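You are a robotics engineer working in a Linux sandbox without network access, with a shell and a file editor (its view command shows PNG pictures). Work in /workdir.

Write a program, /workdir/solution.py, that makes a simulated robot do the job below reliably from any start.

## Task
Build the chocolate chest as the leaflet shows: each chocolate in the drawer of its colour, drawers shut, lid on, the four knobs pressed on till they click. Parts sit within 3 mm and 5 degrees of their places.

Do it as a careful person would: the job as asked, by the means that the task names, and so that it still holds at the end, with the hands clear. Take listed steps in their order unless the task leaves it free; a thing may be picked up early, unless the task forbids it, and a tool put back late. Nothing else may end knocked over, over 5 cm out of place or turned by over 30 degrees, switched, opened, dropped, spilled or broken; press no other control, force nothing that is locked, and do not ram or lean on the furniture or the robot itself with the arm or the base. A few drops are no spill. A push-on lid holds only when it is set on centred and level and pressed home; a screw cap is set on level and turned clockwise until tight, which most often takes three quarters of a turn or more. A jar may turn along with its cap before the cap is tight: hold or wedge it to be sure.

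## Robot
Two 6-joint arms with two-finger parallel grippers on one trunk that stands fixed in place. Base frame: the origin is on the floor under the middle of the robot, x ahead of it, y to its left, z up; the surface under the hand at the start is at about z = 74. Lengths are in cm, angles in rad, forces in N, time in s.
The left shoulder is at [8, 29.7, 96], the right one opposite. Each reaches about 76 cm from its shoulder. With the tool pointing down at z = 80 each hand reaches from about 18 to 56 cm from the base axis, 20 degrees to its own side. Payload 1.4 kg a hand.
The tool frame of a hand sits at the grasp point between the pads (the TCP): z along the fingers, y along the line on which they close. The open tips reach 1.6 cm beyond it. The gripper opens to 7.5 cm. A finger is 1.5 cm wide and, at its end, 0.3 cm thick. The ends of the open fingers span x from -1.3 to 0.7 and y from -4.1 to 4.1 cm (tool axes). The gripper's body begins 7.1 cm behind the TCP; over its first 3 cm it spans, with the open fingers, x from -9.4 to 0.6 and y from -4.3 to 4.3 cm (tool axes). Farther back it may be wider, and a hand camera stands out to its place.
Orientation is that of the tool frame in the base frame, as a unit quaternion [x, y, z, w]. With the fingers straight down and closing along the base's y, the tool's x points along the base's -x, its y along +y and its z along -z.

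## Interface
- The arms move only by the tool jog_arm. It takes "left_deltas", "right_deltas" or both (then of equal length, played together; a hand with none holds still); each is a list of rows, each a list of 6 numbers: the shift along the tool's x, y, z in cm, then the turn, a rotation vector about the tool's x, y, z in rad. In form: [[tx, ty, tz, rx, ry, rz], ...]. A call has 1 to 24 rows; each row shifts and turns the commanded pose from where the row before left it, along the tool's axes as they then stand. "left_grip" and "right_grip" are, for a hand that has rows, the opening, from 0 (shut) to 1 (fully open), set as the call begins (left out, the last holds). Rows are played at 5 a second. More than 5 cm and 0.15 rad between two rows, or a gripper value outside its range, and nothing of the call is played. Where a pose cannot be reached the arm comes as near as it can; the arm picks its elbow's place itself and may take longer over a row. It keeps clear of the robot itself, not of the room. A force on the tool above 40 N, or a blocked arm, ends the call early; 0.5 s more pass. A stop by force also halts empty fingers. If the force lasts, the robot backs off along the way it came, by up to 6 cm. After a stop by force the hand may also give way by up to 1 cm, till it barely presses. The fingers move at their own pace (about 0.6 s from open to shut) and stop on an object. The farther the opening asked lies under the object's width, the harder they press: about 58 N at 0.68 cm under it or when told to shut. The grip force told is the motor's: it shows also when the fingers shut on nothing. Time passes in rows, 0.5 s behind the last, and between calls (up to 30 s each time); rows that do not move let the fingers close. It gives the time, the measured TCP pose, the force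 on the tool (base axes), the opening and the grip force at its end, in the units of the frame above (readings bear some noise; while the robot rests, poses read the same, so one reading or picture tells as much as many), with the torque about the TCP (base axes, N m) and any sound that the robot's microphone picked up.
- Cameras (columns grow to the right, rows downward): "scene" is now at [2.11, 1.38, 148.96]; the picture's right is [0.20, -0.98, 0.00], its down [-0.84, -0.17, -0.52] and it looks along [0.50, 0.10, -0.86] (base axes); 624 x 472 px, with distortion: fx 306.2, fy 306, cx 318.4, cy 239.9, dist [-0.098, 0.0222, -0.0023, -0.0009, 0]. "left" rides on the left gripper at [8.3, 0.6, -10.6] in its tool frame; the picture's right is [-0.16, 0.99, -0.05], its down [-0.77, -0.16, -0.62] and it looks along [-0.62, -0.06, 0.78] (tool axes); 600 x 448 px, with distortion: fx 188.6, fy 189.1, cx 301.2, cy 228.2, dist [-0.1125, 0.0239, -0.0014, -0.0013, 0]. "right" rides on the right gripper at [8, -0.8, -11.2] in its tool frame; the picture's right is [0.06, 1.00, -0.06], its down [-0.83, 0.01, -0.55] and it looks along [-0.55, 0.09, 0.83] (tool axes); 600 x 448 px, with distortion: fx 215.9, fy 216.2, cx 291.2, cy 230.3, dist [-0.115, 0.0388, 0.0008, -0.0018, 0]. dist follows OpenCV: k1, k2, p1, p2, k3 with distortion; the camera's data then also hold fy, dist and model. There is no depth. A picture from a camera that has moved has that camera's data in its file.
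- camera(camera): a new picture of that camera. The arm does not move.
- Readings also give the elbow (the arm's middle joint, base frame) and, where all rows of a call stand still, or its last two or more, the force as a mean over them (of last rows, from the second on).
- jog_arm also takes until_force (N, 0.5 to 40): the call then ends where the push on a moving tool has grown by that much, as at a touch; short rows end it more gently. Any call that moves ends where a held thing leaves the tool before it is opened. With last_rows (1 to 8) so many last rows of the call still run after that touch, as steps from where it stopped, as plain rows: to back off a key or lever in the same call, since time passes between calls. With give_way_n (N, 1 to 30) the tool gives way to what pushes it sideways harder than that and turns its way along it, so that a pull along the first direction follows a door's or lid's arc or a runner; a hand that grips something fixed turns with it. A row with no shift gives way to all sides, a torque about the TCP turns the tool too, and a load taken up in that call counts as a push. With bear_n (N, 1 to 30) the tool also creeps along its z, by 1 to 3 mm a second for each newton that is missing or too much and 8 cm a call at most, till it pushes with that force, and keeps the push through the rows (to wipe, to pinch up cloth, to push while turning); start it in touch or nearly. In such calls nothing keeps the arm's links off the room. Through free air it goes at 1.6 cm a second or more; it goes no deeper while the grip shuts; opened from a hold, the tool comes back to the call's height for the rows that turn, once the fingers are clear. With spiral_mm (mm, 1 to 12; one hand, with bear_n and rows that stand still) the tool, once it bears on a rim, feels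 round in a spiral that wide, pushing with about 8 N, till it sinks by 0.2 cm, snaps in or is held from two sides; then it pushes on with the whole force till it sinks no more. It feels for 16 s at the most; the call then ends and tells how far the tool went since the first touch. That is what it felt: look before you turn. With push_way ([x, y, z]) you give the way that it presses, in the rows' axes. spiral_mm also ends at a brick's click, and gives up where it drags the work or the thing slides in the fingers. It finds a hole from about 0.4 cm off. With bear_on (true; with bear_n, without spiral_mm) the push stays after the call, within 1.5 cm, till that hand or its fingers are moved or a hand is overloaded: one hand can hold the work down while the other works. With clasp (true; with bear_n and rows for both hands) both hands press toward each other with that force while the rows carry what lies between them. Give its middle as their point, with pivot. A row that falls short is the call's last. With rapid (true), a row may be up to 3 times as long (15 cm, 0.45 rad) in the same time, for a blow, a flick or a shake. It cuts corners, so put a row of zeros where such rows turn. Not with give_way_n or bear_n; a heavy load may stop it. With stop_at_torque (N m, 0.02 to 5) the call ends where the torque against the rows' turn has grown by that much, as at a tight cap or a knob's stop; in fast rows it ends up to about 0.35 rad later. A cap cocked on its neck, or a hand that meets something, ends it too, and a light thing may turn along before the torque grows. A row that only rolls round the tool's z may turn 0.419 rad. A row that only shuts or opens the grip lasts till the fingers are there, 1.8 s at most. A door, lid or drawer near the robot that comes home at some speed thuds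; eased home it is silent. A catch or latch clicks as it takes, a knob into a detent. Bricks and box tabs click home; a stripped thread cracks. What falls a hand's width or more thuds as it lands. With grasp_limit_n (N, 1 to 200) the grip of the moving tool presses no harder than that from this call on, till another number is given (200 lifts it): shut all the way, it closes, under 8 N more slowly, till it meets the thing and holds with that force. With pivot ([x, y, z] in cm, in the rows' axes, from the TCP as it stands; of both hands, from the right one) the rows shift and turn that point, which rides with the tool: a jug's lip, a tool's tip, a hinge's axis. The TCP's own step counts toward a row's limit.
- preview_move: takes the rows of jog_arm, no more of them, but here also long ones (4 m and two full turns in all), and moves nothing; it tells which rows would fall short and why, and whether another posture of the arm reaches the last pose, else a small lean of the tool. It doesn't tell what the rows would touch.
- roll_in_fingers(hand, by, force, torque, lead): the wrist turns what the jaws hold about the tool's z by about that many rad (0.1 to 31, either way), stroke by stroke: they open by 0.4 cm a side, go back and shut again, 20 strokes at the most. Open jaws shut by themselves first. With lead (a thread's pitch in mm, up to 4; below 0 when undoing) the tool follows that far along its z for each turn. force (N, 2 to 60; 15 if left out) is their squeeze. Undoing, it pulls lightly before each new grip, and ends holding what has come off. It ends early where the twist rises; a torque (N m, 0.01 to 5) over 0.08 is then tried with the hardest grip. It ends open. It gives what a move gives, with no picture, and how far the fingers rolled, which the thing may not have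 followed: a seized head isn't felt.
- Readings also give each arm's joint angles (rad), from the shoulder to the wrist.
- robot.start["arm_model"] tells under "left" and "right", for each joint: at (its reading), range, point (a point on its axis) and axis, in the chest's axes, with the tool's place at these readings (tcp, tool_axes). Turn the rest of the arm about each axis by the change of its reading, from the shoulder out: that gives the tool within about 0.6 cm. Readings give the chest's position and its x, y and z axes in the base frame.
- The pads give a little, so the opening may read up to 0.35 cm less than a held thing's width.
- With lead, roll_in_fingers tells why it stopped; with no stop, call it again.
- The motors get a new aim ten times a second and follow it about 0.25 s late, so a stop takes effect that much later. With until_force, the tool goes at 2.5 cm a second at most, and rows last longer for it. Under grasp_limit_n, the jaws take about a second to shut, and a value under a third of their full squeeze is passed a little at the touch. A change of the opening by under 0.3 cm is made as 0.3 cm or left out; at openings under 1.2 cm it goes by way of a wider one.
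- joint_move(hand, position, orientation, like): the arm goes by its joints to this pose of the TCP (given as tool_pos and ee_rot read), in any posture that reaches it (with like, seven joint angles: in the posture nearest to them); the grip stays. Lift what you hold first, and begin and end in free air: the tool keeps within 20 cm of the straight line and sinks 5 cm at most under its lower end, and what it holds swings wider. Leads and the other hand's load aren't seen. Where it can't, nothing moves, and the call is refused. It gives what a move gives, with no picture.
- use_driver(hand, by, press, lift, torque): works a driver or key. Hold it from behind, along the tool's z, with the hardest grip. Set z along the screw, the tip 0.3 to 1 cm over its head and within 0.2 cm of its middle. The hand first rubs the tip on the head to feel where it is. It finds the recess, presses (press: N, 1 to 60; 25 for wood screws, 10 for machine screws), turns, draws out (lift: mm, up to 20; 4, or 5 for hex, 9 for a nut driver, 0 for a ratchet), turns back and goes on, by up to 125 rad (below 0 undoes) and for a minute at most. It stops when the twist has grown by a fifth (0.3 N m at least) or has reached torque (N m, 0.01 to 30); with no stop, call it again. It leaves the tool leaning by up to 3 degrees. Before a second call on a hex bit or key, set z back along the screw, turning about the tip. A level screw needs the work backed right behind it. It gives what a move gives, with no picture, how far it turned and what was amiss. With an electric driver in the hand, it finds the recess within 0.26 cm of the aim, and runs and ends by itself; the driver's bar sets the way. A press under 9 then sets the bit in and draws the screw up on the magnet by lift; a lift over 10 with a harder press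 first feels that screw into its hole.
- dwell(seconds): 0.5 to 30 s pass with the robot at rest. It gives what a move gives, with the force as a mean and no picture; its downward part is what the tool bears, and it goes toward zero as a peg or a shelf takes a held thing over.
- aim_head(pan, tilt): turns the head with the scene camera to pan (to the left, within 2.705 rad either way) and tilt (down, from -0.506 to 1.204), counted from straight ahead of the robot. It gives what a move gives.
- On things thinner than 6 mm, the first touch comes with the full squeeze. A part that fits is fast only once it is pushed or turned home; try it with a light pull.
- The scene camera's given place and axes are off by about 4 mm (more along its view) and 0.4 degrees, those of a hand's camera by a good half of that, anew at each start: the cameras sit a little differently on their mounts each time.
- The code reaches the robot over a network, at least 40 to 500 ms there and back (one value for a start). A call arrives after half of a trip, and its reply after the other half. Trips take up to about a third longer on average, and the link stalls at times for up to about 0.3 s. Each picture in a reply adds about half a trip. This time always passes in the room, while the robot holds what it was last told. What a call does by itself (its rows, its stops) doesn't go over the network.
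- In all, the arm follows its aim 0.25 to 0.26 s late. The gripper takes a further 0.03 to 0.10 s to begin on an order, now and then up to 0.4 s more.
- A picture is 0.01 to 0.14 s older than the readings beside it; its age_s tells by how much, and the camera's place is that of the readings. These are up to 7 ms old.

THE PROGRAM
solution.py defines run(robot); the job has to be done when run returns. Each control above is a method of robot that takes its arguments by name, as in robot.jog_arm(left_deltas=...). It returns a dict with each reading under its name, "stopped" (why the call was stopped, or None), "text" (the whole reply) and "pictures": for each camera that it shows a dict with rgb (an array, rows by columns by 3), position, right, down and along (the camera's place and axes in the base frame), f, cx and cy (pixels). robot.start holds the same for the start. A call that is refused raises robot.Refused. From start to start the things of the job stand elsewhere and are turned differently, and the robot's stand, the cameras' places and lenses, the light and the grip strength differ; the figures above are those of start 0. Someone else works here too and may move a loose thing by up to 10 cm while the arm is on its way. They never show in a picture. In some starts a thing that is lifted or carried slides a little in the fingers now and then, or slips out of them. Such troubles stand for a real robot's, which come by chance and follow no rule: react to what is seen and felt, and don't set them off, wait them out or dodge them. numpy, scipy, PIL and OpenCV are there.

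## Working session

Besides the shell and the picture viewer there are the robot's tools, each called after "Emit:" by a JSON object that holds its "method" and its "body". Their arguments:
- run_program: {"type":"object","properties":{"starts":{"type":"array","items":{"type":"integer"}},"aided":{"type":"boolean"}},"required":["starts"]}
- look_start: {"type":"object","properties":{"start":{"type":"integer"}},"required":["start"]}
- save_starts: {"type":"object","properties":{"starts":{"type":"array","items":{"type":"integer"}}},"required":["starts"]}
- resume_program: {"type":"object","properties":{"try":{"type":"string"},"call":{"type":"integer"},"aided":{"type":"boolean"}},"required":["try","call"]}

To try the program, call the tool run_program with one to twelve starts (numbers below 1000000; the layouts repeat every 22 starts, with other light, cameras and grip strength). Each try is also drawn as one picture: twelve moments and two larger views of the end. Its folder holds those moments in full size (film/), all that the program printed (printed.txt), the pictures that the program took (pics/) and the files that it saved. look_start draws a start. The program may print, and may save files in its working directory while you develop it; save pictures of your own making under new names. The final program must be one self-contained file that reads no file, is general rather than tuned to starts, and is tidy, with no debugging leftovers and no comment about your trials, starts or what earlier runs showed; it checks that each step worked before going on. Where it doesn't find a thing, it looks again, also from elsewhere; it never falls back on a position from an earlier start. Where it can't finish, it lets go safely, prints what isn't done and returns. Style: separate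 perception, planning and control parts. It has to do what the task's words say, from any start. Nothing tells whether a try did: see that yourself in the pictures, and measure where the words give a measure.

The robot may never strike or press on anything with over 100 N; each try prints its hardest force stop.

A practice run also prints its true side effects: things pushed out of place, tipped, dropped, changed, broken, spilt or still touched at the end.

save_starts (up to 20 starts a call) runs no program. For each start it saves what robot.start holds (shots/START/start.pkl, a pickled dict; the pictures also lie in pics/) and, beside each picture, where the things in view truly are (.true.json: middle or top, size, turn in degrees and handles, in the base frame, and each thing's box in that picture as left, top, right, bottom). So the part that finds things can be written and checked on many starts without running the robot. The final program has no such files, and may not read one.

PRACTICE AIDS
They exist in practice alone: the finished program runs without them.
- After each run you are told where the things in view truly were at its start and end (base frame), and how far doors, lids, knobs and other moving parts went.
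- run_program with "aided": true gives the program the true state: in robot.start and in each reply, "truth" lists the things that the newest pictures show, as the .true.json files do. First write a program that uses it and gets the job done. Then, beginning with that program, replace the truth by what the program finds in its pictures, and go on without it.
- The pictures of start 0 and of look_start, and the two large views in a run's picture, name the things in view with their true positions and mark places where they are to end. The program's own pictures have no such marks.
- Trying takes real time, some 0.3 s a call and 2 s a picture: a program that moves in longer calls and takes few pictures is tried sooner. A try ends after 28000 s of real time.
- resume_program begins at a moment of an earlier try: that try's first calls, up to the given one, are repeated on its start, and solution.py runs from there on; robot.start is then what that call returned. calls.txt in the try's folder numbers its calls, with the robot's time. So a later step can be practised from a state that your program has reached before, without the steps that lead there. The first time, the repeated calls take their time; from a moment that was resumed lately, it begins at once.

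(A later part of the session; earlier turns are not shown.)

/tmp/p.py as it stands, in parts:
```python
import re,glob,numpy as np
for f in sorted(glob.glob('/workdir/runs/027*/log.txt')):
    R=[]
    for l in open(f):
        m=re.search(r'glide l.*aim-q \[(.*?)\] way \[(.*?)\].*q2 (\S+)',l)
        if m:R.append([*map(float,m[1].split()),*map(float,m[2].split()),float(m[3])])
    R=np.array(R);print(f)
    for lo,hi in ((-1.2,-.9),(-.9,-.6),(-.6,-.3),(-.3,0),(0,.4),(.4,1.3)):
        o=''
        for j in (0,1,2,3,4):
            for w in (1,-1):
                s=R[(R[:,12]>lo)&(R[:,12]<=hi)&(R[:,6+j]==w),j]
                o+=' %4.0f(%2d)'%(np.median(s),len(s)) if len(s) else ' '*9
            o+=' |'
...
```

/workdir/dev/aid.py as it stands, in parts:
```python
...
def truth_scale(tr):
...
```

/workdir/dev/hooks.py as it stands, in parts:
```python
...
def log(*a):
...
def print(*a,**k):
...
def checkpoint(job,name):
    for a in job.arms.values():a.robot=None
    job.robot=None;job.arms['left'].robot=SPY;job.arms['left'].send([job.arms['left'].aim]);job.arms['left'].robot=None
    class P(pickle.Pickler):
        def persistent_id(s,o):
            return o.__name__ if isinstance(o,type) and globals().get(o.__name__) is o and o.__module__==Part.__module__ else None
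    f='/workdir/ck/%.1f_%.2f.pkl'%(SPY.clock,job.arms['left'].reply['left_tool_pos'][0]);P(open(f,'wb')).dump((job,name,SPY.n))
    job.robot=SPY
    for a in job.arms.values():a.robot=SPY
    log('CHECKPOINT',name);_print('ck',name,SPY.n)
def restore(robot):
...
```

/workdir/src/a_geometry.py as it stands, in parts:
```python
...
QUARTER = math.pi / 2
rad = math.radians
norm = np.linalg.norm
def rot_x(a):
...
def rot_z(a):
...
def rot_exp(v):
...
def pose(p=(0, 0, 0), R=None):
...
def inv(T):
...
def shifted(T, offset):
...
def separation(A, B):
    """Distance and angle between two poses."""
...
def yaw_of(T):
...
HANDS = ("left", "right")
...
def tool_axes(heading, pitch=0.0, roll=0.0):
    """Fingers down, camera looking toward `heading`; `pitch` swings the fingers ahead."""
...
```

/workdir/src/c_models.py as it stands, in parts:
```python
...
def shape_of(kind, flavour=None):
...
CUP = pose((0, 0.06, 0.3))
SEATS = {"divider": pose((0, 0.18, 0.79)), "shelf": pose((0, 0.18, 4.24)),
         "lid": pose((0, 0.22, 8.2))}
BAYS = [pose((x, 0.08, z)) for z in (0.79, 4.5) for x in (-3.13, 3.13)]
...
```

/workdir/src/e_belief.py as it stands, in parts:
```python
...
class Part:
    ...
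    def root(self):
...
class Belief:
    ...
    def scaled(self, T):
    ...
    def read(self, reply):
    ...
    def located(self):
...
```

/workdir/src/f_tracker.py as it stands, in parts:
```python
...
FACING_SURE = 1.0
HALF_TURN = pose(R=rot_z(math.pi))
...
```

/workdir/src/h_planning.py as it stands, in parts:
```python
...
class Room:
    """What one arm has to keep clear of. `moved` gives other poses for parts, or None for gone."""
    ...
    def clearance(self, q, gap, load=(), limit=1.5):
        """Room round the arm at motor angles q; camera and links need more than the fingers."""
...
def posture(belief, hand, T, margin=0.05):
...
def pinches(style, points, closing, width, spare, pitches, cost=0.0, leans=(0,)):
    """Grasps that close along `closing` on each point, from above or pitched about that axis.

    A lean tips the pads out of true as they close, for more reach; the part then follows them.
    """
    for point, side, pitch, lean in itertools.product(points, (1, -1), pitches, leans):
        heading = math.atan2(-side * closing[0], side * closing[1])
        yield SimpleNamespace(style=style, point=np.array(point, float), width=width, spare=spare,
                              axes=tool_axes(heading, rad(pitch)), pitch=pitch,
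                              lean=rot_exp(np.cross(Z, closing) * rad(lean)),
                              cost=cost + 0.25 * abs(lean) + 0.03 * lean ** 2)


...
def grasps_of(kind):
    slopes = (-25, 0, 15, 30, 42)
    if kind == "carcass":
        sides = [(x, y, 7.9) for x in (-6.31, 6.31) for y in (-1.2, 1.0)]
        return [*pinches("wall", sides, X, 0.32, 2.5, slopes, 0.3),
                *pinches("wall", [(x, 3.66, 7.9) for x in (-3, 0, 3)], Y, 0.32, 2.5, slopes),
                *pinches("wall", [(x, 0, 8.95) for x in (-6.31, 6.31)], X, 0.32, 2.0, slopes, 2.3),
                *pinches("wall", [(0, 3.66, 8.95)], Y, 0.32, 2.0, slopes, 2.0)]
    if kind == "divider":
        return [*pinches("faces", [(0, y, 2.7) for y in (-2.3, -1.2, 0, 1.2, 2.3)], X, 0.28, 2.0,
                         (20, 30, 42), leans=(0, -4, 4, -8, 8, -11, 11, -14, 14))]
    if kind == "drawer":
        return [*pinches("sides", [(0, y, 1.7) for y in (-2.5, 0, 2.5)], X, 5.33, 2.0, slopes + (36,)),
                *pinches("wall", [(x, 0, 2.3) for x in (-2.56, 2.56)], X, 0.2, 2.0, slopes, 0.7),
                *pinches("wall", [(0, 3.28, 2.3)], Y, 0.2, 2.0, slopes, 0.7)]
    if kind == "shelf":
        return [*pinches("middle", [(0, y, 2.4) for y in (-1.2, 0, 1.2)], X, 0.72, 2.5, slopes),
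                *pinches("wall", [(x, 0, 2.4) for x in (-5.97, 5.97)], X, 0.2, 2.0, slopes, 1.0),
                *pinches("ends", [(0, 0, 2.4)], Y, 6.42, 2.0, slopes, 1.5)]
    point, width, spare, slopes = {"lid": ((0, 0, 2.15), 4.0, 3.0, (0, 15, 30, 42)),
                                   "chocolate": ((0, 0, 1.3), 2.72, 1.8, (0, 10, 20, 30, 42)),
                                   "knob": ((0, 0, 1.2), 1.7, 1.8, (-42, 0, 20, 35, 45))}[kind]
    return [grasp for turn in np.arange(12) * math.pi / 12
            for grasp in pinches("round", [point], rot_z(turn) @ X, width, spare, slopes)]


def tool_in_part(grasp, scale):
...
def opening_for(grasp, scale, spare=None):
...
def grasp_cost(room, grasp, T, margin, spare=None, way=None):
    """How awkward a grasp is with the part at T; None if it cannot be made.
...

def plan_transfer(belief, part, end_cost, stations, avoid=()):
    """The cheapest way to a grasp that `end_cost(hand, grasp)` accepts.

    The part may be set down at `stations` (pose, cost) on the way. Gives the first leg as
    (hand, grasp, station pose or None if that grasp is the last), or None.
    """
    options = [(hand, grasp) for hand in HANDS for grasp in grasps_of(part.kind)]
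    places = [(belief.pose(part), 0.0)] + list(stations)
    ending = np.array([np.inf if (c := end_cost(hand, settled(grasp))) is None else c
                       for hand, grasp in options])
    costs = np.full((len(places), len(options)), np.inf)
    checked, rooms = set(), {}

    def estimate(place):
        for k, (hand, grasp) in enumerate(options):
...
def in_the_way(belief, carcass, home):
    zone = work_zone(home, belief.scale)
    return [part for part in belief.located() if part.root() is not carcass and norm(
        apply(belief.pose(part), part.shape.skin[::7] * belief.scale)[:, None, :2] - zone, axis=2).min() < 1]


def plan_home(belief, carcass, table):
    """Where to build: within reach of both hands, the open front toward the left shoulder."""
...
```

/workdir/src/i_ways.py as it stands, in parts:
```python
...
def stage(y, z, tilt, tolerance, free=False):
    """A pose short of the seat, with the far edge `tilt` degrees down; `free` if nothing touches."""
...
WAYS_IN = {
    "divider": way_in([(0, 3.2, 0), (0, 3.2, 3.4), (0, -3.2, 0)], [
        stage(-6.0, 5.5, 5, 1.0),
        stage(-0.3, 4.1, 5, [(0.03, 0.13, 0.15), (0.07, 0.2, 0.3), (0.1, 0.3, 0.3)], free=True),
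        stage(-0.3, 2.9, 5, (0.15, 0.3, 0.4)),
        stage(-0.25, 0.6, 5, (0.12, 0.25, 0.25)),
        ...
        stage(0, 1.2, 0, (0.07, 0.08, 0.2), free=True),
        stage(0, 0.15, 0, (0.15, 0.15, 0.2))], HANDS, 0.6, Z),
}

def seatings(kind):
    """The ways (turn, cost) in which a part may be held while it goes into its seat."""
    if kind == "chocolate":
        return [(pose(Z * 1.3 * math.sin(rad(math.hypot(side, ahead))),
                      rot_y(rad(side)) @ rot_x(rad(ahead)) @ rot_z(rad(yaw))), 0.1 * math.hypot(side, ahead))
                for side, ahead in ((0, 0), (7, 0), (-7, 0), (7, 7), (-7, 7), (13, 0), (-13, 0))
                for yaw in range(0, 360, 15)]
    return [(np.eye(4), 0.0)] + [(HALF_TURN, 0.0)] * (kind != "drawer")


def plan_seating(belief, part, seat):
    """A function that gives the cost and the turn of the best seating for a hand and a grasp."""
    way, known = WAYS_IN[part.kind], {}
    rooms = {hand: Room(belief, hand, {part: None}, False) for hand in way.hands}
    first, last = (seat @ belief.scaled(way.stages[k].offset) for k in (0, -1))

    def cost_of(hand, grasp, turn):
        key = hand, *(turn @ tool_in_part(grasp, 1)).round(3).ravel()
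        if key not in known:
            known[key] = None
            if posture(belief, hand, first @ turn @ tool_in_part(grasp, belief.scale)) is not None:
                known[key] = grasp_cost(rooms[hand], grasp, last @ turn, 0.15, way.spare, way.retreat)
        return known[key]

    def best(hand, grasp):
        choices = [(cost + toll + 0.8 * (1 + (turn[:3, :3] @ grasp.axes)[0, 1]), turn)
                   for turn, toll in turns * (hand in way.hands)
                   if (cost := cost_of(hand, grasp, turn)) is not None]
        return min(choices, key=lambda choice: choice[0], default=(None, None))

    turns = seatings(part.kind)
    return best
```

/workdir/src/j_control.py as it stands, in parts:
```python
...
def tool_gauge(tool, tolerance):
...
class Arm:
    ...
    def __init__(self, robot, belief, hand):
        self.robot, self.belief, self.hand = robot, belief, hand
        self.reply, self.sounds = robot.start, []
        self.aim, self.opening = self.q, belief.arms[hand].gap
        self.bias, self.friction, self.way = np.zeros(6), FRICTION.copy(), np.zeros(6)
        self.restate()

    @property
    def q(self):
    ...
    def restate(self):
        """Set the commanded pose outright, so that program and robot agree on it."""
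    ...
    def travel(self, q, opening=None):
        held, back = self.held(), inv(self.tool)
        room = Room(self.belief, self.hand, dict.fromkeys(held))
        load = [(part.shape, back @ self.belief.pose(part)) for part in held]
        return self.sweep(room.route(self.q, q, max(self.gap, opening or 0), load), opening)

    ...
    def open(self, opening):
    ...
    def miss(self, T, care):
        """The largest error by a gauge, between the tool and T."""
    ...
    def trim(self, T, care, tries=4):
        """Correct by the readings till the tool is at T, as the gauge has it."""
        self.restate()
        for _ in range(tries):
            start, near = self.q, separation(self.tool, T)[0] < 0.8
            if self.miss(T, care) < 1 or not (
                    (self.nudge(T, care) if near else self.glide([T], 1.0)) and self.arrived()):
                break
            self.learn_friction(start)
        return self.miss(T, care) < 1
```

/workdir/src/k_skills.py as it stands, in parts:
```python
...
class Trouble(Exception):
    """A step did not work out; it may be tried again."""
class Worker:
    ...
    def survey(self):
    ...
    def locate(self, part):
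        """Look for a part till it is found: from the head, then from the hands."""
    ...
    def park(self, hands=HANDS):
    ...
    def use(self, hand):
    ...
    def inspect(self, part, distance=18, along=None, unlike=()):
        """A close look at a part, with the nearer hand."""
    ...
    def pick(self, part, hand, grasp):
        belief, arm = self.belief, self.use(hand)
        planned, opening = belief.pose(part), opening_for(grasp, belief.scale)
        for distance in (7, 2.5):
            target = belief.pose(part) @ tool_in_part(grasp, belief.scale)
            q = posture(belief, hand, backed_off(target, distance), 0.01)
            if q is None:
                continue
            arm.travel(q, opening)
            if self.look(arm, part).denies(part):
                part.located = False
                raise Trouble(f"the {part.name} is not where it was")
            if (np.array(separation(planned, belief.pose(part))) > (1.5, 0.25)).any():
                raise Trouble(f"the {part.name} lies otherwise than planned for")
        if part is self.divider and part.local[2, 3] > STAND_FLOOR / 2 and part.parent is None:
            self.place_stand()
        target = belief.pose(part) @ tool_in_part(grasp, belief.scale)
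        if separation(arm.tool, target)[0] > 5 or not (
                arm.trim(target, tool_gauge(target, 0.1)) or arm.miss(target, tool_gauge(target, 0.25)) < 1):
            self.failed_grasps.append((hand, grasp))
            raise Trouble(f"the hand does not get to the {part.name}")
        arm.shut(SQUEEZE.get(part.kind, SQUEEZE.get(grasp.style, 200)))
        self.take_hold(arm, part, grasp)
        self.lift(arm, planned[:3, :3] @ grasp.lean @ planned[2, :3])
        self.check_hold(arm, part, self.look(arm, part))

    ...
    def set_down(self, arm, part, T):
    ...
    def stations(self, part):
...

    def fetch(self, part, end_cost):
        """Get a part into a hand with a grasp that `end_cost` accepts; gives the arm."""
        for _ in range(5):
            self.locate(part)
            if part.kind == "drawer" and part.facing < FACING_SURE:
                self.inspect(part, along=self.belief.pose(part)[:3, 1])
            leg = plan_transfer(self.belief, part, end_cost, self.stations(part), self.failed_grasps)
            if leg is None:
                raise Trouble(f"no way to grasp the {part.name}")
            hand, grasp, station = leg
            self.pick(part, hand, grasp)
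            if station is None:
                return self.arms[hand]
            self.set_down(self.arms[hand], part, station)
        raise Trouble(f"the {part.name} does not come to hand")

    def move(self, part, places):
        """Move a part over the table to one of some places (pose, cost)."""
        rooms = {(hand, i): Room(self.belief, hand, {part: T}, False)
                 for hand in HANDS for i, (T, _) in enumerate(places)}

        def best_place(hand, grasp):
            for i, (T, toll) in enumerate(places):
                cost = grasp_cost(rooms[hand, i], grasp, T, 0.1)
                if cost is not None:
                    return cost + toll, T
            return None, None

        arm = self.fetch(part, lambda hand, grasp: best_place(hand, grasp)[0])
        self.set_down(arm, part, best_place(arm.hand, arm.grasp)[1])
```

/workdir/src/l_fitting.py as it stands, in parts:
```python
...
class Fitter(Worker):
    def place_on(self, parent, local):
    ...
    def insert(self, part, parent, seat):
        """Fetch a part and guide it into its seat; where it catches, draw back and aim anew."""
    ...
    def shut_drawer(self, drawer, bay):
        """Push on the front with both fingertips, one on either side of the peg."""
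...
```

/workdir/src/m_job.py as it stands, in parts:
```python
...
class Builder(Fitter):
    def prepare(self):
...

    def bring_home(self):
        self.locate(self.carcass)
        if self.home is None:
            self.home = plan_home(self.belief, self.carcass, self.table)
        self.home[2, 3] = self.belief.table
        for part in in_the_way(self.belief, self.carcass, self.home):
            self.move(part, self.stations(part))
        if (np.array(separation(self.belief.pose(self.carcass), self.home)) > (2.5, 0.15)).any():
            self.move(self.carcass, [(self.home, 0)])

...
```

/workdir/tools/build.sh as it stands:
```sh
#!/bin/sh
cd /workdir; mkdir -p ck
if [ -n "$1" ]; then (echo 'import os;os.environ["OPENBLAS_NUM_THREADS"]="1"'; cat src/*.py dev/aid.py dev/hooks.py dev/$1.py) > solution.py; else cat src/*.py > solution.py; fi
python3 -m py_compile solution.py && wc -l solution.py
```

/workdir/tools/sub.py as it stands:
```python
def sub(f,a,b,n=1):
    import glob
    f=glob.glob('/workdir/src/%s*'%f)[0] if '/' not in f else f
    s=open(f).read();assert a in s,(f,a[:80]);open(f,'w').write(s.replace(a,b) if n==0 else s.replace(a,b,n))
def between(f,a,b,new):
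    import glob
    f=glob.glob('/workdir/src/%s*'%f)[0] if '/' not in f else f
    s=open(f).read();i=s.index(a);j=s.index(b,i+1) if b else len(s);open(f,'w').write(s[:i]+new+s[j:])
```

```bash
cd /workdir && sed -i 's/02\[16\]/027/' /tmp/p.py && python3 /tmp/p.py; grep -A200 "CHECKPOINT d1" runs/021_start7/log.txt | grep -v glide | cut -c1-190 | sed 's/  */ /g' | head -36
```

```text
/workdir/runs/027_start2/log.txt
 -1.2             -3( 1) |   28( 2)          |    5( 1)  -22( 4) |   14( 4)    3( 2) |   10( 3)          |
 -0.9     4( 2)   -6( 2) |   18( 6)          |    2( 2)  -10( 6) |    3( 7)    0( 4) |   10( 2)   -6( 1) |
 -0.6     6( 1)   -5( 1) |   16(16)          |    2( 1)          |   12( 9)  -10( 4) |    6( 7)          |
 -0.3     6( 3)          |   15(15)          |    6( 4)  -16( 1) |   12( 5)  -11( 5) |    9( 3)   -4( 1) |
  0.0     4( 3)   -3( 1) |   12( 9)          |    8( 4)          |    8( 4)  -10( 4) |    6( 4)          |
  0.4     4( 1)   -1( 1) |   10( 6)          |   10( 2)          |    9( 3)  -13( 3) |           -11( 1) |
[201 295s] CHECKPOINT d1
[201 295s] PICK green drawer left sides [ 0. -2.5 1.7] 36 0 at [46. 21.] -90
[203 298s] look l [ 0.3 0.3 0.1 -0.1 0. 0.1] 3 | green drawer 1 0.86 0.97 1.00 [ 0. 0. 0. 0. 0. -0.]
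[207 301s] look l [ 0.3 0. -0.1 0. 0.1 0.1] 3 | green drawer 1 0.85 0.98 1.00 [-0. 0. 0. 0. 0. -0.]
[212 309s] gap 5.28 of 5.34 8.6 force [-0.43 0.02 0.6 ]
[214 311s] look l [ 0.1 0.1 0.2 -0. -0. 0. ] 2 | green drawer 1 0.84 0.98 0.99 [-0. 0.3 -0.1 -0.1 -0. 0. ]
[218 316s] look l [ 0.7 -0.3 -0.1 0.1 0.2 -0.1] 4 | green drawer 1 0.88 0.98 0.99 [ 0. 0.1 -0.1 -0. -0. 0. ] | carcass 1 0.74 0.95 0.32 [ 0. -0. 0. 0. 0. 0.]
[223 321s] look l [ 0.4 0.3 -0.1 -0.1 0.2 0.1] 4 | green drawer 1 0.86 0.98 0.99 [-0. 0. -0. -0.1 -0. -0. ] | carcass 1 0.62 0.91 0.33 [-0. -0. 0. 0. 0. 0.]
[228 326s] look l [ 0.2 0.3 0.1 -0.1 0. 0.1] 4 | green drawer 1 0.80 0.96 1.00 [ 0. 0.1 -0.5 -1.8 -0.1 0. ] | carcass 1 0.59 0.93 0.33 [-0. 0. 0. 0. 0. -0.]
[230 329s] RELAX left [-3. 37. 14. 62. -9. -7.]
[232 330s] look l [-0.1 -0.4 -0.6 0.2 0. -0.1] 5 | green drawer 1 0.87 0.97 1.00 [ 0. -0.2 -0.1 -0.5 -0.1 0. ] | carcass 1 0.65 0.94 0.31 [ 0. -0. 0. 0. 0. 0.]
[233 332s] RELAX left [-2. 8. 13. 62. 11. -4.]
[235 333s] look l [ 0. -0.2 -0.3 0.1 -0. 0. ] 4 | green drawer 1 0.84 0.97 1.00 [ 0. -0.1 -0. -0.2 -0. 0. ] | carcass 1 0.68 0.91 0.33 [-0. 0. 0. 0. 0. 0.]
[235 333s] STEER green drawer [-7.3 0.35] False [-0.4 8.5 7.8] [-0.2 8.7 6.4] F [ 0. 0. -0.]
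[237 335s] look l [ 0.3 0.1 0.7 -0.1 0.1 -0.1] 4 | green drawer 1 0.93 0.96 1.00 [ 0. -0.1 -0. -0.2 -0.1 -0. ] | carcass 1 0.58 0.92 0.36 [0. 0. 0. 0. 0. 0.]
[239 338s] RELAX left [ -7. 12. 12. 65. 29. -11.]
[241 339s] look l [-0.5 -0.2 -0.6 0.1 -0.2 0.1] 5 | green drawer 1 0.89 0.96 1.00 [ 0. -0.1 -0.1 -0.1 -0. -0. ] | carcass 1 0.66 0.96 0.33 [-0. 0. 0. 0. 0. 0.]
[243 341s] RELAX left [ -3. 10. 11. 68. 31. -13.]
[245 342s] look l [-0. -0. -0.2 0. 0.1 -0.1] 5 | green drawer 1 0.90 0.95 1.00 [ 0. -0.1 -0. -0.1 -0. 0. ] | carcass 1 0.69 0.97 0.33 [-0. -0. 0. 0. 0. 0.]
[246 344s] RELAX left [ -3. 39. 11. 61. 28. -14.]
[248 345s] look l [ 0. 0.2 0.1 -0. -0. 0.1] 5 | green drawer 1 0.93 0.95 1.00 [ 0. -0. -0. -0.1 -0. 0. ] | carcass 1 0.67 0.96 0.33 [-0. 0. 0. 0. 0. 0.]
[249 347s] RELAX left [ -2. 38. 13. 60. 29. -12.]
[251 348s] look l [ 0.2 0.1 -0. -0. 0.1 -0. ] 5 | green drawer 1 0.93 0.96 1.00 [-0. -0. -0. -0.1 -0. -0. ] | carcass 1 0.72 0.97 0.33 [-0. -0. 0. 0. 0. 0.]
[251 348s] STEER green drawer [-7.3 0.35] False [2.5 8.6 8.2] [2.1 8.3 6.4] F [-0. 0. 1.]
[253 350s] look l [ 0.4 0.1 0.8 -0.1 0.1 -0. ] 4 | green drawer 1 0.89 0.97 1.00 [ 0. -0. -0. -0.1 -0. 0. ] | carcass 1 0.56 0.92 0.34 [0. 0. 0. 0. 0. 0.]
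[255 353s] RELAX left [ 2. 12. 11. 74. 20. -16.]
[257 354s] look l [ 0. -0.2 -0.5 0.1 0. 0. ] 5 | green drawer 1 0.91 0.98 1.00 [-0. -0.1 -0.4 -1.2 -0. 0. ] | carcass 1 0.65 0.96 0.32 [-0. 0. 0. 0. 0. 0.]
[259 357s] RELAX left [ -5. 10. 15. 75. 35. -14.]
[261 358s] look l [-0.4 -0. -0.2 0. -0.1 -0.1] 5 | green drawer 1 0.89 0.97 1.00 [ 0. -0. -0.1 -0.2 -0. 0. ] | carcass 1 0.70 0.88 0.33 [-0. 0. 0. 0. 0. 0.]
[262 359s] RELAX left [-2. 8. 13. 76. 32. -5.]
[264 360s] look l [ 0.2 -0.2 -0.1 0. 0. 0. ] 5 | green drawer 1 0.92 0.97 0.99 [-0. 0.1 -0. -0.1 -0. 0. ] | carcass 1 0.70 0.87 0.34 [-0. -0. 0. 0. 0. 0.]
[265 362s] RELAX left [ -4. 10. 13. 72. 28. -16.]
[267 363s] look l [-0.1 -0.1 -0.4 0.1 -0.1 0. ] 5 | green drawer 1 0.91 0.97 1.00 [ 0. 0. -0. -0. -0. 0.] | carcass 1 0.70 0.82 0.33 [-0. 0. 0. 0. 0. 0.]
[267 363s] STEER green drawer [-7.3 0.35] False [ 1.3 9.1 10.1] [1.2 9.1 6.6] F [ 0. -0. 0.]
[269 365s] look l [ 0.2 0.4 0.4 -0.1 0.1 0.1] 4 | green drawer 1 0.90 0.96 0.99 [ 0. -0. 0. -0. -0. 0.] | carcass 1 0.62 0.91 0.35 [-0. -0. 0. 0. 0. -0.]
[271 368s] RELAX left [ -7. 13. 14. 63. 27. -16.]
```

```bash
cd /workdir && cut -c1-200 runs/027*/log.txt | sed 's/  */ /g; s/glide l//' | awk 'NR>=3&&NR<=7 || NR>=22&&NR<=26' ; cut -c1-200 runs/027*/log.txt | sed 's/  */ /g; s/glide l//' | grep -v PRINT | grep way | tail -21
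```

```text
[15 18s]  nudge left [2.6 1.1 1.9 0.1 0.2 0.3] aim-q [ 1 28 -20 14 1 8] way [0 1 0 0 0 1] dq [ -4 7 -25 15 4 5] q2 -0.85
[17 21s]  nudge left [1.4 1. 0.3 0. 0.3 0.3] aim-q [ 1 0 0 -2 0 3] way [ 0 0 -1 1 0 0] dq [-3 3 -9 2 4 5] q2 -0.87
[19 23s]  nudge left [1.5 0.9 0.8 0.1 0.2 0.3] aim-q [ 2 5 -1 1 0 1] way [0 0 0 1 0 0] dq [ -3 4 -14 7 3 5] q2 -0.86
[21 26s]  nudge left [ 3.1 1. 2. -0.1 0.4 -0.1] aim-q [ 1 2 -9 -3 0 2] way [ 0 0 -1 0 0 1] dq [ -2 2 -16 6 4 -4] q2 -0.86
[24 31s]  True left [ 2. -0.6 1.4 0.1 0.7 -0. ] aim-q [ 0 11 9 -11 0 0] way [ 0 1 1 -1 0 0] dq [-1 -7 1 -6 -6 0] q2 0.29
[64 82s]  nudge left [ 1.5 -0.7 2.3 -0.5 0.4 -0.4] aim-q [ 2 13 -6 3 -1 6] way [0 1 0 0 0 1] dq [ 2 -2 -7 7 -13 -11] q2 -0.50
[66 84s]  nudge left [-1.3 0.3 -1.3 -0.7 -0. 0. ] aim-q [ 2 16 0 0 -2 5] way [0 1 0 0 0 1] dq [ 1 4 -1 4 -12 -5] q2 -0.50
[68 86s]  nudge left [-0.8 -0.1 -1.3 -0.7 0.1 -0.2] aim-q [ 2 19 -4 -1 -3 5] way [0 1 0 0 0 1] dq [ 2 4 -2 2 -13 -9] q2 -0.50
[70 89s]  nudge left [ 1.4 -0.5 1.9 -0.4 0.6 -0. ] aim-q [ 1 12 -2 -3 -2 6] way [0 1 0 0 0 1] dq [ 2 -5 0 -1 -12 -4] q2 -0.51
[73 94s]  True left [ 0.1 1.6 0.6 0.3 -0.1 -0.1] aim-q [-6 20 -6 3 -2 0] way [-1 1 1 -1 0 0] dq [ -1 4 -12 11 6 2] q2 -0.73
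[165 208s]  True left [-2.1 1.2 -2.2 -1.6 -0. 0.1] aim-q [ 1 21 -4 -9 2 -1] way [ 0 1 0 -1 1 0] dq [ 5 4 3 -2 -32 -4] q2 -0.57
[167 210s]  nudge left [-1.1 -0.4 -1.8 -1.1 0.2 0.1] aim-q [ 0 22 -6 -4 7 0] way [0 1 0 0 1 0] dq [ 5 3 4 -6 -23 -3] q2 -0.57
[169 213s]  nudge left [ 0.2 0.3 1.5 -1.2 0.3 0.1] aim-q [-1 14 0 6 5 0] way [0 1 0 1 1 0] dq [ 5 -8 10 -4 -27 -4] q2 -0.58
[171 215s]  nudge left [-2.6 -0.4 -0.4 -1. -0. 0.1] aim-q [ 1 16 0 7 9 -1] way [0 1 0 1 1 0] dq [ 6 -6 16 -9 -22 -4] q2 -0.58
[173 217s]  nudge left [-1.9 -0.2 -0.6 -1. 0.2 0.1] aim-q [-1 -1 -6 12 9 0] way [0 0 0 1 1 0] dq [ 4 -5 17 -12 -23 -3] q2 -0.58
[176 221s]  True left [ 3.5 -0.8 1.5 0.4 0.4 0.2] aim-q [ 6 10 -4 -13 1 1] way [ 1 1 0 -1 0 0] dq [-3 -2 -7 4 7 3] q2 -0.40
[178 223s]  nudge left [-3.6 0.1 -1.7 0. -0.9 0.1] aim-q [ 1 18 -7 15 6 0] way [0 1 0 1 1 0] dq [-2 8 -8 14 -2 3] q2 -0.40
[180 225s]  nudge left [-3.5 -0.2 -2.2 0.1 -0.7 -0.2] aim-q [ 1 22 -6 14 1 5] way [0 1 0 1 0 1] dq [-1 9 -7 10 -1 -4] q2 -0.40
[182 228s]  nudge left [-2.5 -0.5 -1.8 0.2 -0.6 -0.2] aim-q [-1 24 -7 15 2 0] way [0 1 0 1 0 0] dq [-2 8 -7 9 2 -3] q2 -0.40
[184 230s]  nudge left [ 2.6 0.2 1.7 -0. 0.2 0.1] aim-q [ 0 17 -6 3 -1 4] way [0 1 0 0 0 1] dq [-1 -2 -7 6 0 1] q2 -0.40
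[187 235s]  True left [-1.4 -0.6 1.5 -0.4 -0.4 -0. ] aim-q [ -3 28 -26 13 0 -6] way [-1 1 0 -1 0 -1] dq [ 6 -2 -2 10 -6 -3] q2 -1.05
[189 237s]  nudge left [ 2.4 -0.3 0.8 -0.3 0.6 1.1] aim-q [ 0 3 -21 13 0 4] way [ 0 0 -1 1 0 1] dq [ 6 -3 0 -7 -8 15] q2 -1.06
[191 239s]  nudge left [ 0.6 -0.1 -0.2 -0.4 0.3 1.1] aim-q [ 0 5 -22 14 0 0] way [ 0 0 -1 1 0 0] dq [ 6 -3 7 -8 -8 16] q2 -1.06
[193 242s]  nudge left [ 5.5 -0.3 3.8 -0.3 1.1 1.1] aim-q [ 1 0 -21 13 0 -1] way [0 0 0 1 0 0] dq [ 6 -7 -5 -7 -8 16] q2 -1.05
[195 244s]  nudge left [-3.4 0.5 -2.4 -0.8 -0.4 0.3] aim-q [ 0 0 -3 -1 6 8] way [ 0 0 -1 0 1 1] dq [ 4 -9 30 -13 -15 0] q2 -1.09
[198 249s]  True left [ 9.1 -0.9 6.2 0.3 1.6 -0.4] aim-q [ -5 5 11 -19 -2 1] way [-1 1 1 -1 0 0] dq [ 3 -20 5 -16 -3 0] q2 -0.73
[200 250s]  True left [ 0.8 -0.6 -0.6 0.4 0.9 -0.3] aim-q [ -1 -2 -10 3 -6 1] way [ 0 0 -1 1 -1 0] dq [ 2 -20 44 -41 3 -1] q2 -0.77
[202 253s]  nudge left [ 1.5 -0.5 -0.2 0.4 1. 0. ] aim-q [ -1 -1 -12 1 0 8] way [ 0 0 -1 1 0 1] dq [ 1 -20 40 -40 3 4] q2 -0.77
[204 255s]  nudge left [ 1.3 -0.1 1.3 0.4 0.7 0.1] aim-q [ 0 -2 -18 9 0 2] way [ 0 0 -1 1 0 0] dq [ 1 -20 35 -30 3 5] q2 -0.76
[206 258s]  nudge left [-2.9 0.7 -1. -0.1 -0.5 0. ] aim-q [ 0 17 -9 9 0 5] way [ 0 1 -1 1 0 1] dq [ 0 -1 7 2 2 -1] q2 -0.73
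[209 262s]  True left [-0.1 -0.1 0.1 0.3 -0.2 -0.1] aim-q [ 4 11 8 -9 2 4] way [ 1 1 1 -1 0 1] dq [-6 0 -2 3 7 0] q2 0.21
```

```bash
cd /workdir && cat > /tmp/e.py <<'E'
exec(open('/workdir/tools/sub.py').read())
sub('j_','''        self.restate()
        for _ in range(tries):
            start, near''','''        for _ in range(tries):
            start, near''')
sub('j_','''        held, back = self.held(), inv(self.tool)
''','''        if abs(q - self.q).max() > 0.3:
            self.restate()
        held, back = self.held(), inv(self.tool)
''')
sub('k_','''arm.trim(target, tool_gauge(target, 0.1)) or arm.miss(target, tool_gauge(target, 0.25)) < 1''','''arm.trim(target, tool_gauge(target, 0.15)) or arm.trim(target, tool_gauge(target, 0.35))''')
E
python3 /tmp/e.py; cat >> dev/lib2.py <<'E'
def load_ck(run,name):
    run=sorted(glob.glob('/workdir/runs/%s*'%run))[0]
    t=[l for l in open(run+'/log.txt') if l.strip().endswith('CHECKPOINT '+name)][-1];t=float(t.split()[1][:-2])
    class U(pickle.Unpickler):
        def persistent_load(s,n):return globals()[n]
    for f in sorted(glob.glob('/workdir/ck/*.pkl'),key=lambda f:(round(abs(float(os.path.basename(f).split('_')[0])-t)-.01),abs(os.path.getmtime(f)-os.path.getmtime(run+'/log.txt')))):
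        job,n,_=U(open(f,'rb')).load()
        if n==name:
            for p in job.belief.parts:p.shape=shape_of(p.kind,p.flavour)
            return job
E
cat > /tmp/t.py <<'E'
exec(open('/workdir/dev/lib2.py').read())
job=load_ck('021_start21','d0');B=job.belief
for fl in ('blue','green'):
  part=job.chocolates[fl];seat=job.place_on(job.drawers[fl],CUP)
  for hand in HANDS:
    R=Room(B,hand,{part:None},False)
    for z in (0.15,0.6):
      res=[]
      for g in grasps_of('chocolate')[:5]:
        for turn,toll in seatings('chocolate'):
            T=shifted(seat,Z*z)@turn@tool_in_part(g,B.scale);q=posture(B,hand,T,0.15)
            if q is not None:
                q2=posture(B,hand,shifted(T,Z*3),0.15)
                res.append((round(float(R.clearance(q,opening_for(g,B.scale,0.6))),2),None if q2 is None else round(float(R.clearance(q2,opening_for(g,B.scale,0.6))),2),g.pitch,round(toll*10),round(57.3*yaw_of(turn))))
      print(fl,hand,z,len(res),sorted(res,key=lambda r:-r[0])[:4],sorted([r for r in res if r[3]==0],key=lambda r:-r[0])[:2])
E
python3 /tmp/t.py
```

```text
blue left 0.15 480 [(-0.0, 0.7, 10, 10, -89), (-0.02, 0.65, 0, 10, -91), (-0.02, 0.9, 20, 10, 106), (-0.05, 0.6, 0, 10, -76)] [(-0.2, 0.53, 30, 0, 120), (-0.2, 0.86, 42, 0, 120)]
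blue left 0.6 478 [(0.16, 0.96, 20, 10, -104), (0.16, 0.79, 42, 13, 105), (0.12, 0.81, 10, 10, -89), (0.12, 1.0, 20, 10, 106)] [(-0.08, 0.57, 30, 0, 120), (-0.14, 0.46, 30, 0, 135)]
blue right 0.15 486 [(-0.0, 0.7, 10, 10, -89), (-0.02, 0.65, 0, 10, -91), (-0.05, 0.6, 0, 10, -76), (-0.06, 0.84, 20, 10, -104)] [(-0.33, 0.14, 0, 0, -60), (-0.33, 0.23, 0, 0, -45)]
blue right 0.6 486 [(0.16, 0.96, 20, 10, -104), (0.12, 0.81, 10, 10, -89), (0.09, 0.75, 0, 10, -91), (0.07, 0.65, 0, 10, -76)] [(-0.15, 0.32, 0, 0, -60), (-0.15, 0.35, 0, 0, -45)]
green left 0.15 483 [(0.01, 0.72, 0, 10, 91), (-0.0, 0.7, 10, 10, 89), (-0.02, 0.67, 20, 10, 89), (-0.02, 0.85, 20, 10, 104)] [(-0.15, 0.56, 30, 0, -120), (-0.19, 0.38, 42, 0, -165)]
green left 0.6 483 [(0.22, 0.8, 42, 13, -105), (0.18, 0.8, 10, 10, 89), (0.16, 0.97, 20, 10, 104), (0.15, 0.73, 42, 7, -105)] [(-0.03, 0.66, 30, 0, -120), (-0.04, 0.58, 42, 0, -105)]
green right 0.15 477 [(-0.02, 0.93, 20, 10, -106), (-0.08, 0.52, 20, 10, -91), (-0.08, 0.72, 42, 13, -105), (-0.1, 0.75, 42, 7, -120)] [(-0.15, 0.56, 30, 0, -120), (-0.19, 0.38, 42, 0, -165)]
green right 0.6 477 [(0.22, 0.8, 42, 13, -105), (0.15, 0.73, 42, 7, -105), (0.12, 1.03, 20, 10, -106), (0.06, 0.75, 42, 7, -120)] [(-0.03, 0.66, 30, 0, -120), (-0.04, 0.58, 42, 0, -105)]
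```

```bash
cd /workdir && cat > /tmp/t.py <<'E'
exec(open('/workdir/dev/lib2.py').read())
job=load_ck('021_start21','d0');B=job.belief
print(B.scale,[round(float(truth_scale(sum([json.load(open(f))['things'] for f in glob.glob('shots/%d/pics/*.true.json'%s)],[]))),2) for s in range(22)])
for fl in ('blue',):
  part=job.chocolates[fl];seat=job.place_on(job.drawers[fl],CUP)
  for hand in HANDS:
    R=Room(B,hand,{part:None},False)
    for lean in (0,7,13):
      res=[]
      for g in pinches('round',[(0,0,1.6)],X,2.72,1.8,(0,10,20,30,42,48)):
        if g.axes[0,1]<0:continue
        for d in range(0,360,45) if lean else [0]:
          for yaw in range(0,360,15):
            turn=pose(Z*1.3*math.sin(rad(lean)),rot_exp(rot_z(rad(d))@X*rad(lean))@rot_z(rad(yaw)))
            T=shifted(seat,Z*0.3)@turn@tool_in_part(g,B.scale);q=posture(B,hand,T,0.15)
            if q is not None:
                res.append((round(float(R.clearance(q,opening_for(g,B.scale,0.45))),2),g.pitch,d,round(57.3*yaw_of(inv(seat)@T@pose(R=rot_z(QUARTER))))))
      print(fl,hand,lean,len(res),sorted(res,key=lambda r:-r[0])[:8])
E
python3 /tmp/t.py;  python3 tools/ov.py 021_start21 2.2 220 3 178r 214r 214
```

```text
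0.9229473075738089 [1.0, 1.04, 0.94, 0.92, 1.05, 0.92, 1.03, 1.0, 0.93, 0.92, 1.04, 1.04, 0.92, 0.93, 0.95, 0.94, 0.99, 0.92, 1.05, 1.0, 0.92, 0.92]
blue left 0 80 [(-0.01, 30, 0, 120), (-0.12, 0, 0, -75), (-0.12, 30, 0, 105), (-0.12, 30, 0, 135), (-0.15, 42, 0, 105), (-0.15, 42, 0, 165), (-0.15, 48, 0, 105), (-0.18, 48, 0, 120)]
blue left 7 607 [(0.19, 10, 0, -105), (0.19, 20, 315, 105), (0.18, 0, 0, -90), (0.15, 0, 0, -75), (0.14, 10, 0, -90), (0.14, 30, 315, 105), (0.13, 42, 90, 105), (0.12, 42, 90, 120)]
blue left 13 536 [(0.31, 0, 45, -91), (0.28, 20, 315, -89), (0.24, 10, 315, -89), (0.24, 48, 90, 105), (0.17, 0, 0, -90), (0.17, 20, 315, 91), (0.15, 20, 315, -104), (0.15, 42, 90, 105)]
blue right 0 81 [(-0.12, 0, 0, -75), (-0.12, 0, 0, -45), (-0.13, 0, 0, -30), (-0.14, 10, 0, -60), (-0.15, 0, 0, -60), (-0.18, 10, 0, -45), (-0.26, 0, 0, -90), (-0.3, 10, 0, -75)]
blue right 7 656 [(0.19, 10, 0, -105), (0.18, 0, 0, -90), (0.15, 0, 0, -75), (0.14, 10, 0, -90), (0.05, 0, 0, -60), (-0.02, 0, 315, -90), (-0.03, 0, 315, -75), (-0.04, 20, 315, -105)]
blue right 13 652 [(0.31, 0, 45, -91), (0.28, 20, 315, -89), (0.24, 10, 315, -89), (0.17, 0, 0, -90), (0.15, 10, 0, -75), (0.15, 20, 315, -104), (0.13, 10, 0, -90), (0.11, 0, 45, -76)]
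```

View /tmp/ov.png

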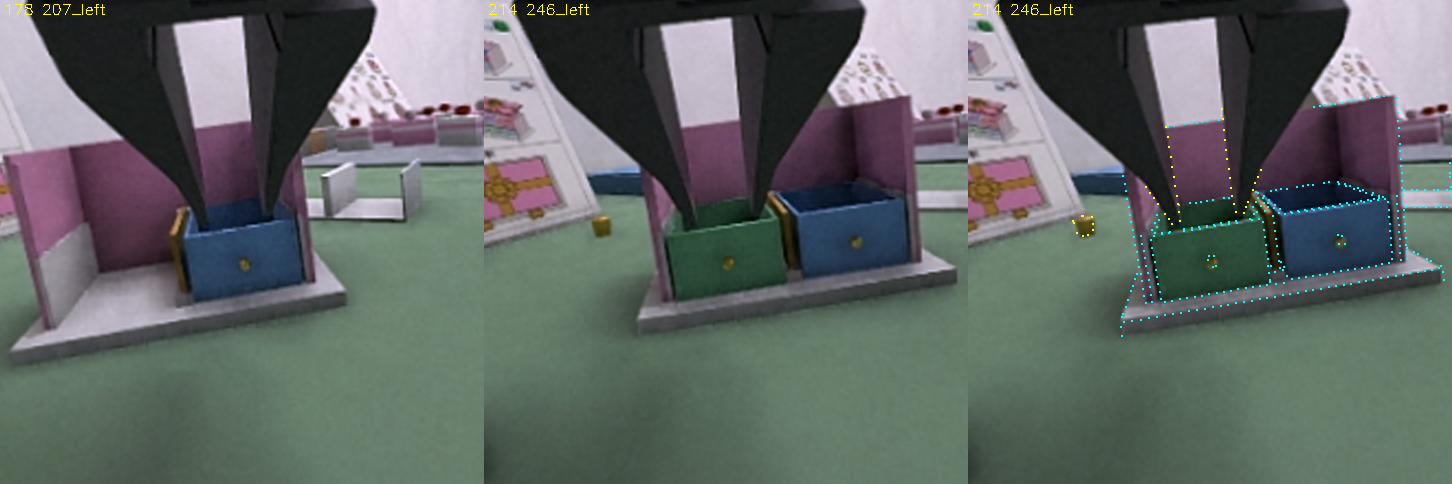

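```bash
cd /workdir && cat > /tmp/e.py <<'E'
exec(open('/workdir/tools/sub.py').read())
sub('h_','"chocolate": ((0, 0, 1.3), 2.72','"chocolate": ((0, 0, 1.55), 2.72')
sub('h_','''                              axes=tool_axes(heading, rad(pitch)), pitch=pitch,''','''                              axes=tool_axes(heading, rad(pitch)), heading=heading, pitch=pitch,''')
sub('h_','def plan_transfer(belief, part, end_cost, stations, avoid=()):','def plan_transfer(belief, part, hands, end_cost, stations, avoid=()):')
sub('h_','options = [(hand, grasp) for hand in HANDS for','options = [(hand, grasp) for hand in hands for')
sub('i_','stage(0, 0.15, 0, (0.15, 0.15, 0.2))], HANDS, 0.6, Z)','stage(0, 0.3, 0, (0.15, 0.15, 0.25))], HANDS, 0.45, Z)')
between('i_','def seatings',None,'''def seatings(kind):
    """The ways (turn, cost) in which a part may be held while it goes into its seat."""
    if kind == "chocolate":
        return [(pose(Z * 1.3 * abs(rad(lean)), rot_z(rad(yaw)) @ rot_x(rad(lean))), 0.05 * abs(lean))
                for lean in (0, -6, 6, -11, 11) for yaw in range(0, 360, 15)]
    return [(np.eye(4), 0.0)] + [(HALF_TURN, 0.0)] * (kind != "drawer")


def plan_seating(belief, part, seat):
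    """A function that gives the cost and the turn of the best seating for a hand and a grasp."""
    way, known = WAYS_IN[part.kind], {}
    rooms = {hand: Room(belief, hand, {part: None}, False) for hand in way.hands}
    first, last = (seat @ belief.scaled(way.stages[k].offset) for k in (0, -1))

    def cost_of(hand, grasp, turn):
        if posture(belief, hand, first @ turn @ tool_in_part(grasp, belief.scale)) is None:
            return None
        return grasp_cost(rooms[hand], grasp, last @ turn, 0.15, way.spare, way.retreat)

    def best(hand, grasp):
        even = pose(R=rot_z(-grasp.heading * part.is_round))
        key = hand, *(even @ tool_in_part(grasp, 1)).round(3).ravel()
        if key not in known:
            choices = [(cost + toll + 0.8 * (1 + ((turn @ even)[:3, :3] @ grasp.axes)[0, 1]), turn)
                       for turn, toll in seatings(part.kind) * (hand in way.hands)
                       if (cost := cost_of(hand, grasp, turn @ even)) is not None]
            known[key] = min(choices, key=lambda choice: choice[0], default=(None, np.eye(4)))
        return known[key][0], known[key][1] @ even

    return best
''')
between('k_','    def fetch(','    def move(','''    def put_aside(self, arm, part):
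        """Set a held part down in a free place, if there is one within reach."""
        for T, _ in self.stations(part):
            if grasp_cost(Room(self.belief, arm.hand, {part: T}, False), arm.grasp, T, 0.1) is not None:
                return self.set_down(arm, part, T)

    def fetch(self, part, end_cost):
        """Get a part into a hand with a grasp that `end_cost` accepts; gives the arm."""
        if part.located and part.parent in HANDS:
            arm = self.arms[part.parent]
            if end_cost(arm.hand, arm.grasp) is None:
                raise Trouble(f"the {part.name} is held the wrong way")
            return self.use(arm.hand)
        for _ in range(5):
            self.locate(part)
            if part.kind == "drawer" and part.facing < FACING_SURE:
                self.inspect(part, along=self.belief.pose(part)[:3, 1])
            hands = [hand for hand in HANDS if not self.arms[hand].held()]
            leg = plan_transfer(self.belief, part, hands, end_cost, self.stations(part), self.failed_grasps)
            if leg is None:
                raise Trouble(f"no way to grasp the {part.name}")
            hand, grasp, station = leg
            self.pick(part, hand, grasp)
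            if station is None:
                return self.arms[hand]
            self.set_down(self.arms[hand], part, station)
        raise Trouble(f"the {part.name} does not come to hand")

''')
between('m_','    def bring_home',None,'''    def make_room(self):
        """Have the chest stand at its building place, with nothing else near its front."""
        belief, chest = self.belief, self.carcass
        self.locate(chest)
        if self.home is None:
            self.home = plan_home(belief, chest, self.table)
        self.home[2, 3] = belief.table
        astray = (np.array(separation(belief.pose(chest), self.home)) > (2.5, 0.2)).any()
        astray &= self.lid.parent is not chest
        for part in in_the_way(belief, chest, self.home if astray else belief.pose(chest)):
            self.move(part, self.stations(part))
        if astray:
            self.move(chest, [(self.home, 0)])

    def steps(self):
        """What the leaflet shows, in its order: each part, what it goes on, and its seat there."""
        chest, rows = self.carcass, []
        for bays in ((1, 0), (3, 2)):
            drawers = [(self.drawers[self.order[bay]], chest, BAYS[bay]) for bay in bays]
            rows.append(drawers + [(self.chocolates[d.flavour], d, CUP) for d, _, _ in drawers])
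        return [(self.divider, chest, SEATS["divider"]), *rows[0], (self.shelf, chest, SEATS["shelf"]),
                *rows[1], (self.lid, chest, SEATS["lid"])]

    def fit(self, part, parent, seat):
        self.make_room()
        if part.parent is not parent or not part.located:
            self.insert(part, parent, seat)
        if part.kind == "drawer":
            self.shut_drawer(part, seat)

    def recover(self):
        """Empty the hands and see anew where everything is."""
        for arm in self.arms.values():
            for part in arm.held():
                if part.parent == arm.hand:
                    self.put_aside(arm, part)
        self.park()
        self.survey()

    def persist(self, part, parent, seat, tries=6):
        for attempt in range(tries):
            try:
                if attempt:
                    self.recover()
                return self.fit(part, parent, seat)
            except Trouble as trouble:
                print(f"{trouble}; trying again")
        raise Trouble(f"the {part.name} could not be fitted")
''')
sub('h_','''    return [part for part in belief.located() if part.root() is not carcass and norm(''','''    return [part for part in belief.located() if part is not carcass and part.parent is None and norm(''')
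E
python3 /tmp/e.py; cat > dev/x3.py <<'E'
def experiment(job,name):
    if name is None:
        job.prepare();log(job.order,job.belief.scale,job.belief.table)
    for n,step in list(enumerate(job.steps()))[int(name)+1 if name else 0:]:
        try:job.persist(*step,tries=3)
        except Trouble as t:print(t);return
        checkpoint(job,str(n))
E
sed -i "s/_print('ck',name,SPY.n)/_print('ck%s:%d'%(name,SPY.n),end=' ')/" dev/hooks.py; tools/build.sh x3; rm -rf runs/02[2-7]* runs/01* runs/020*
```

```text
2430 solution.py
```

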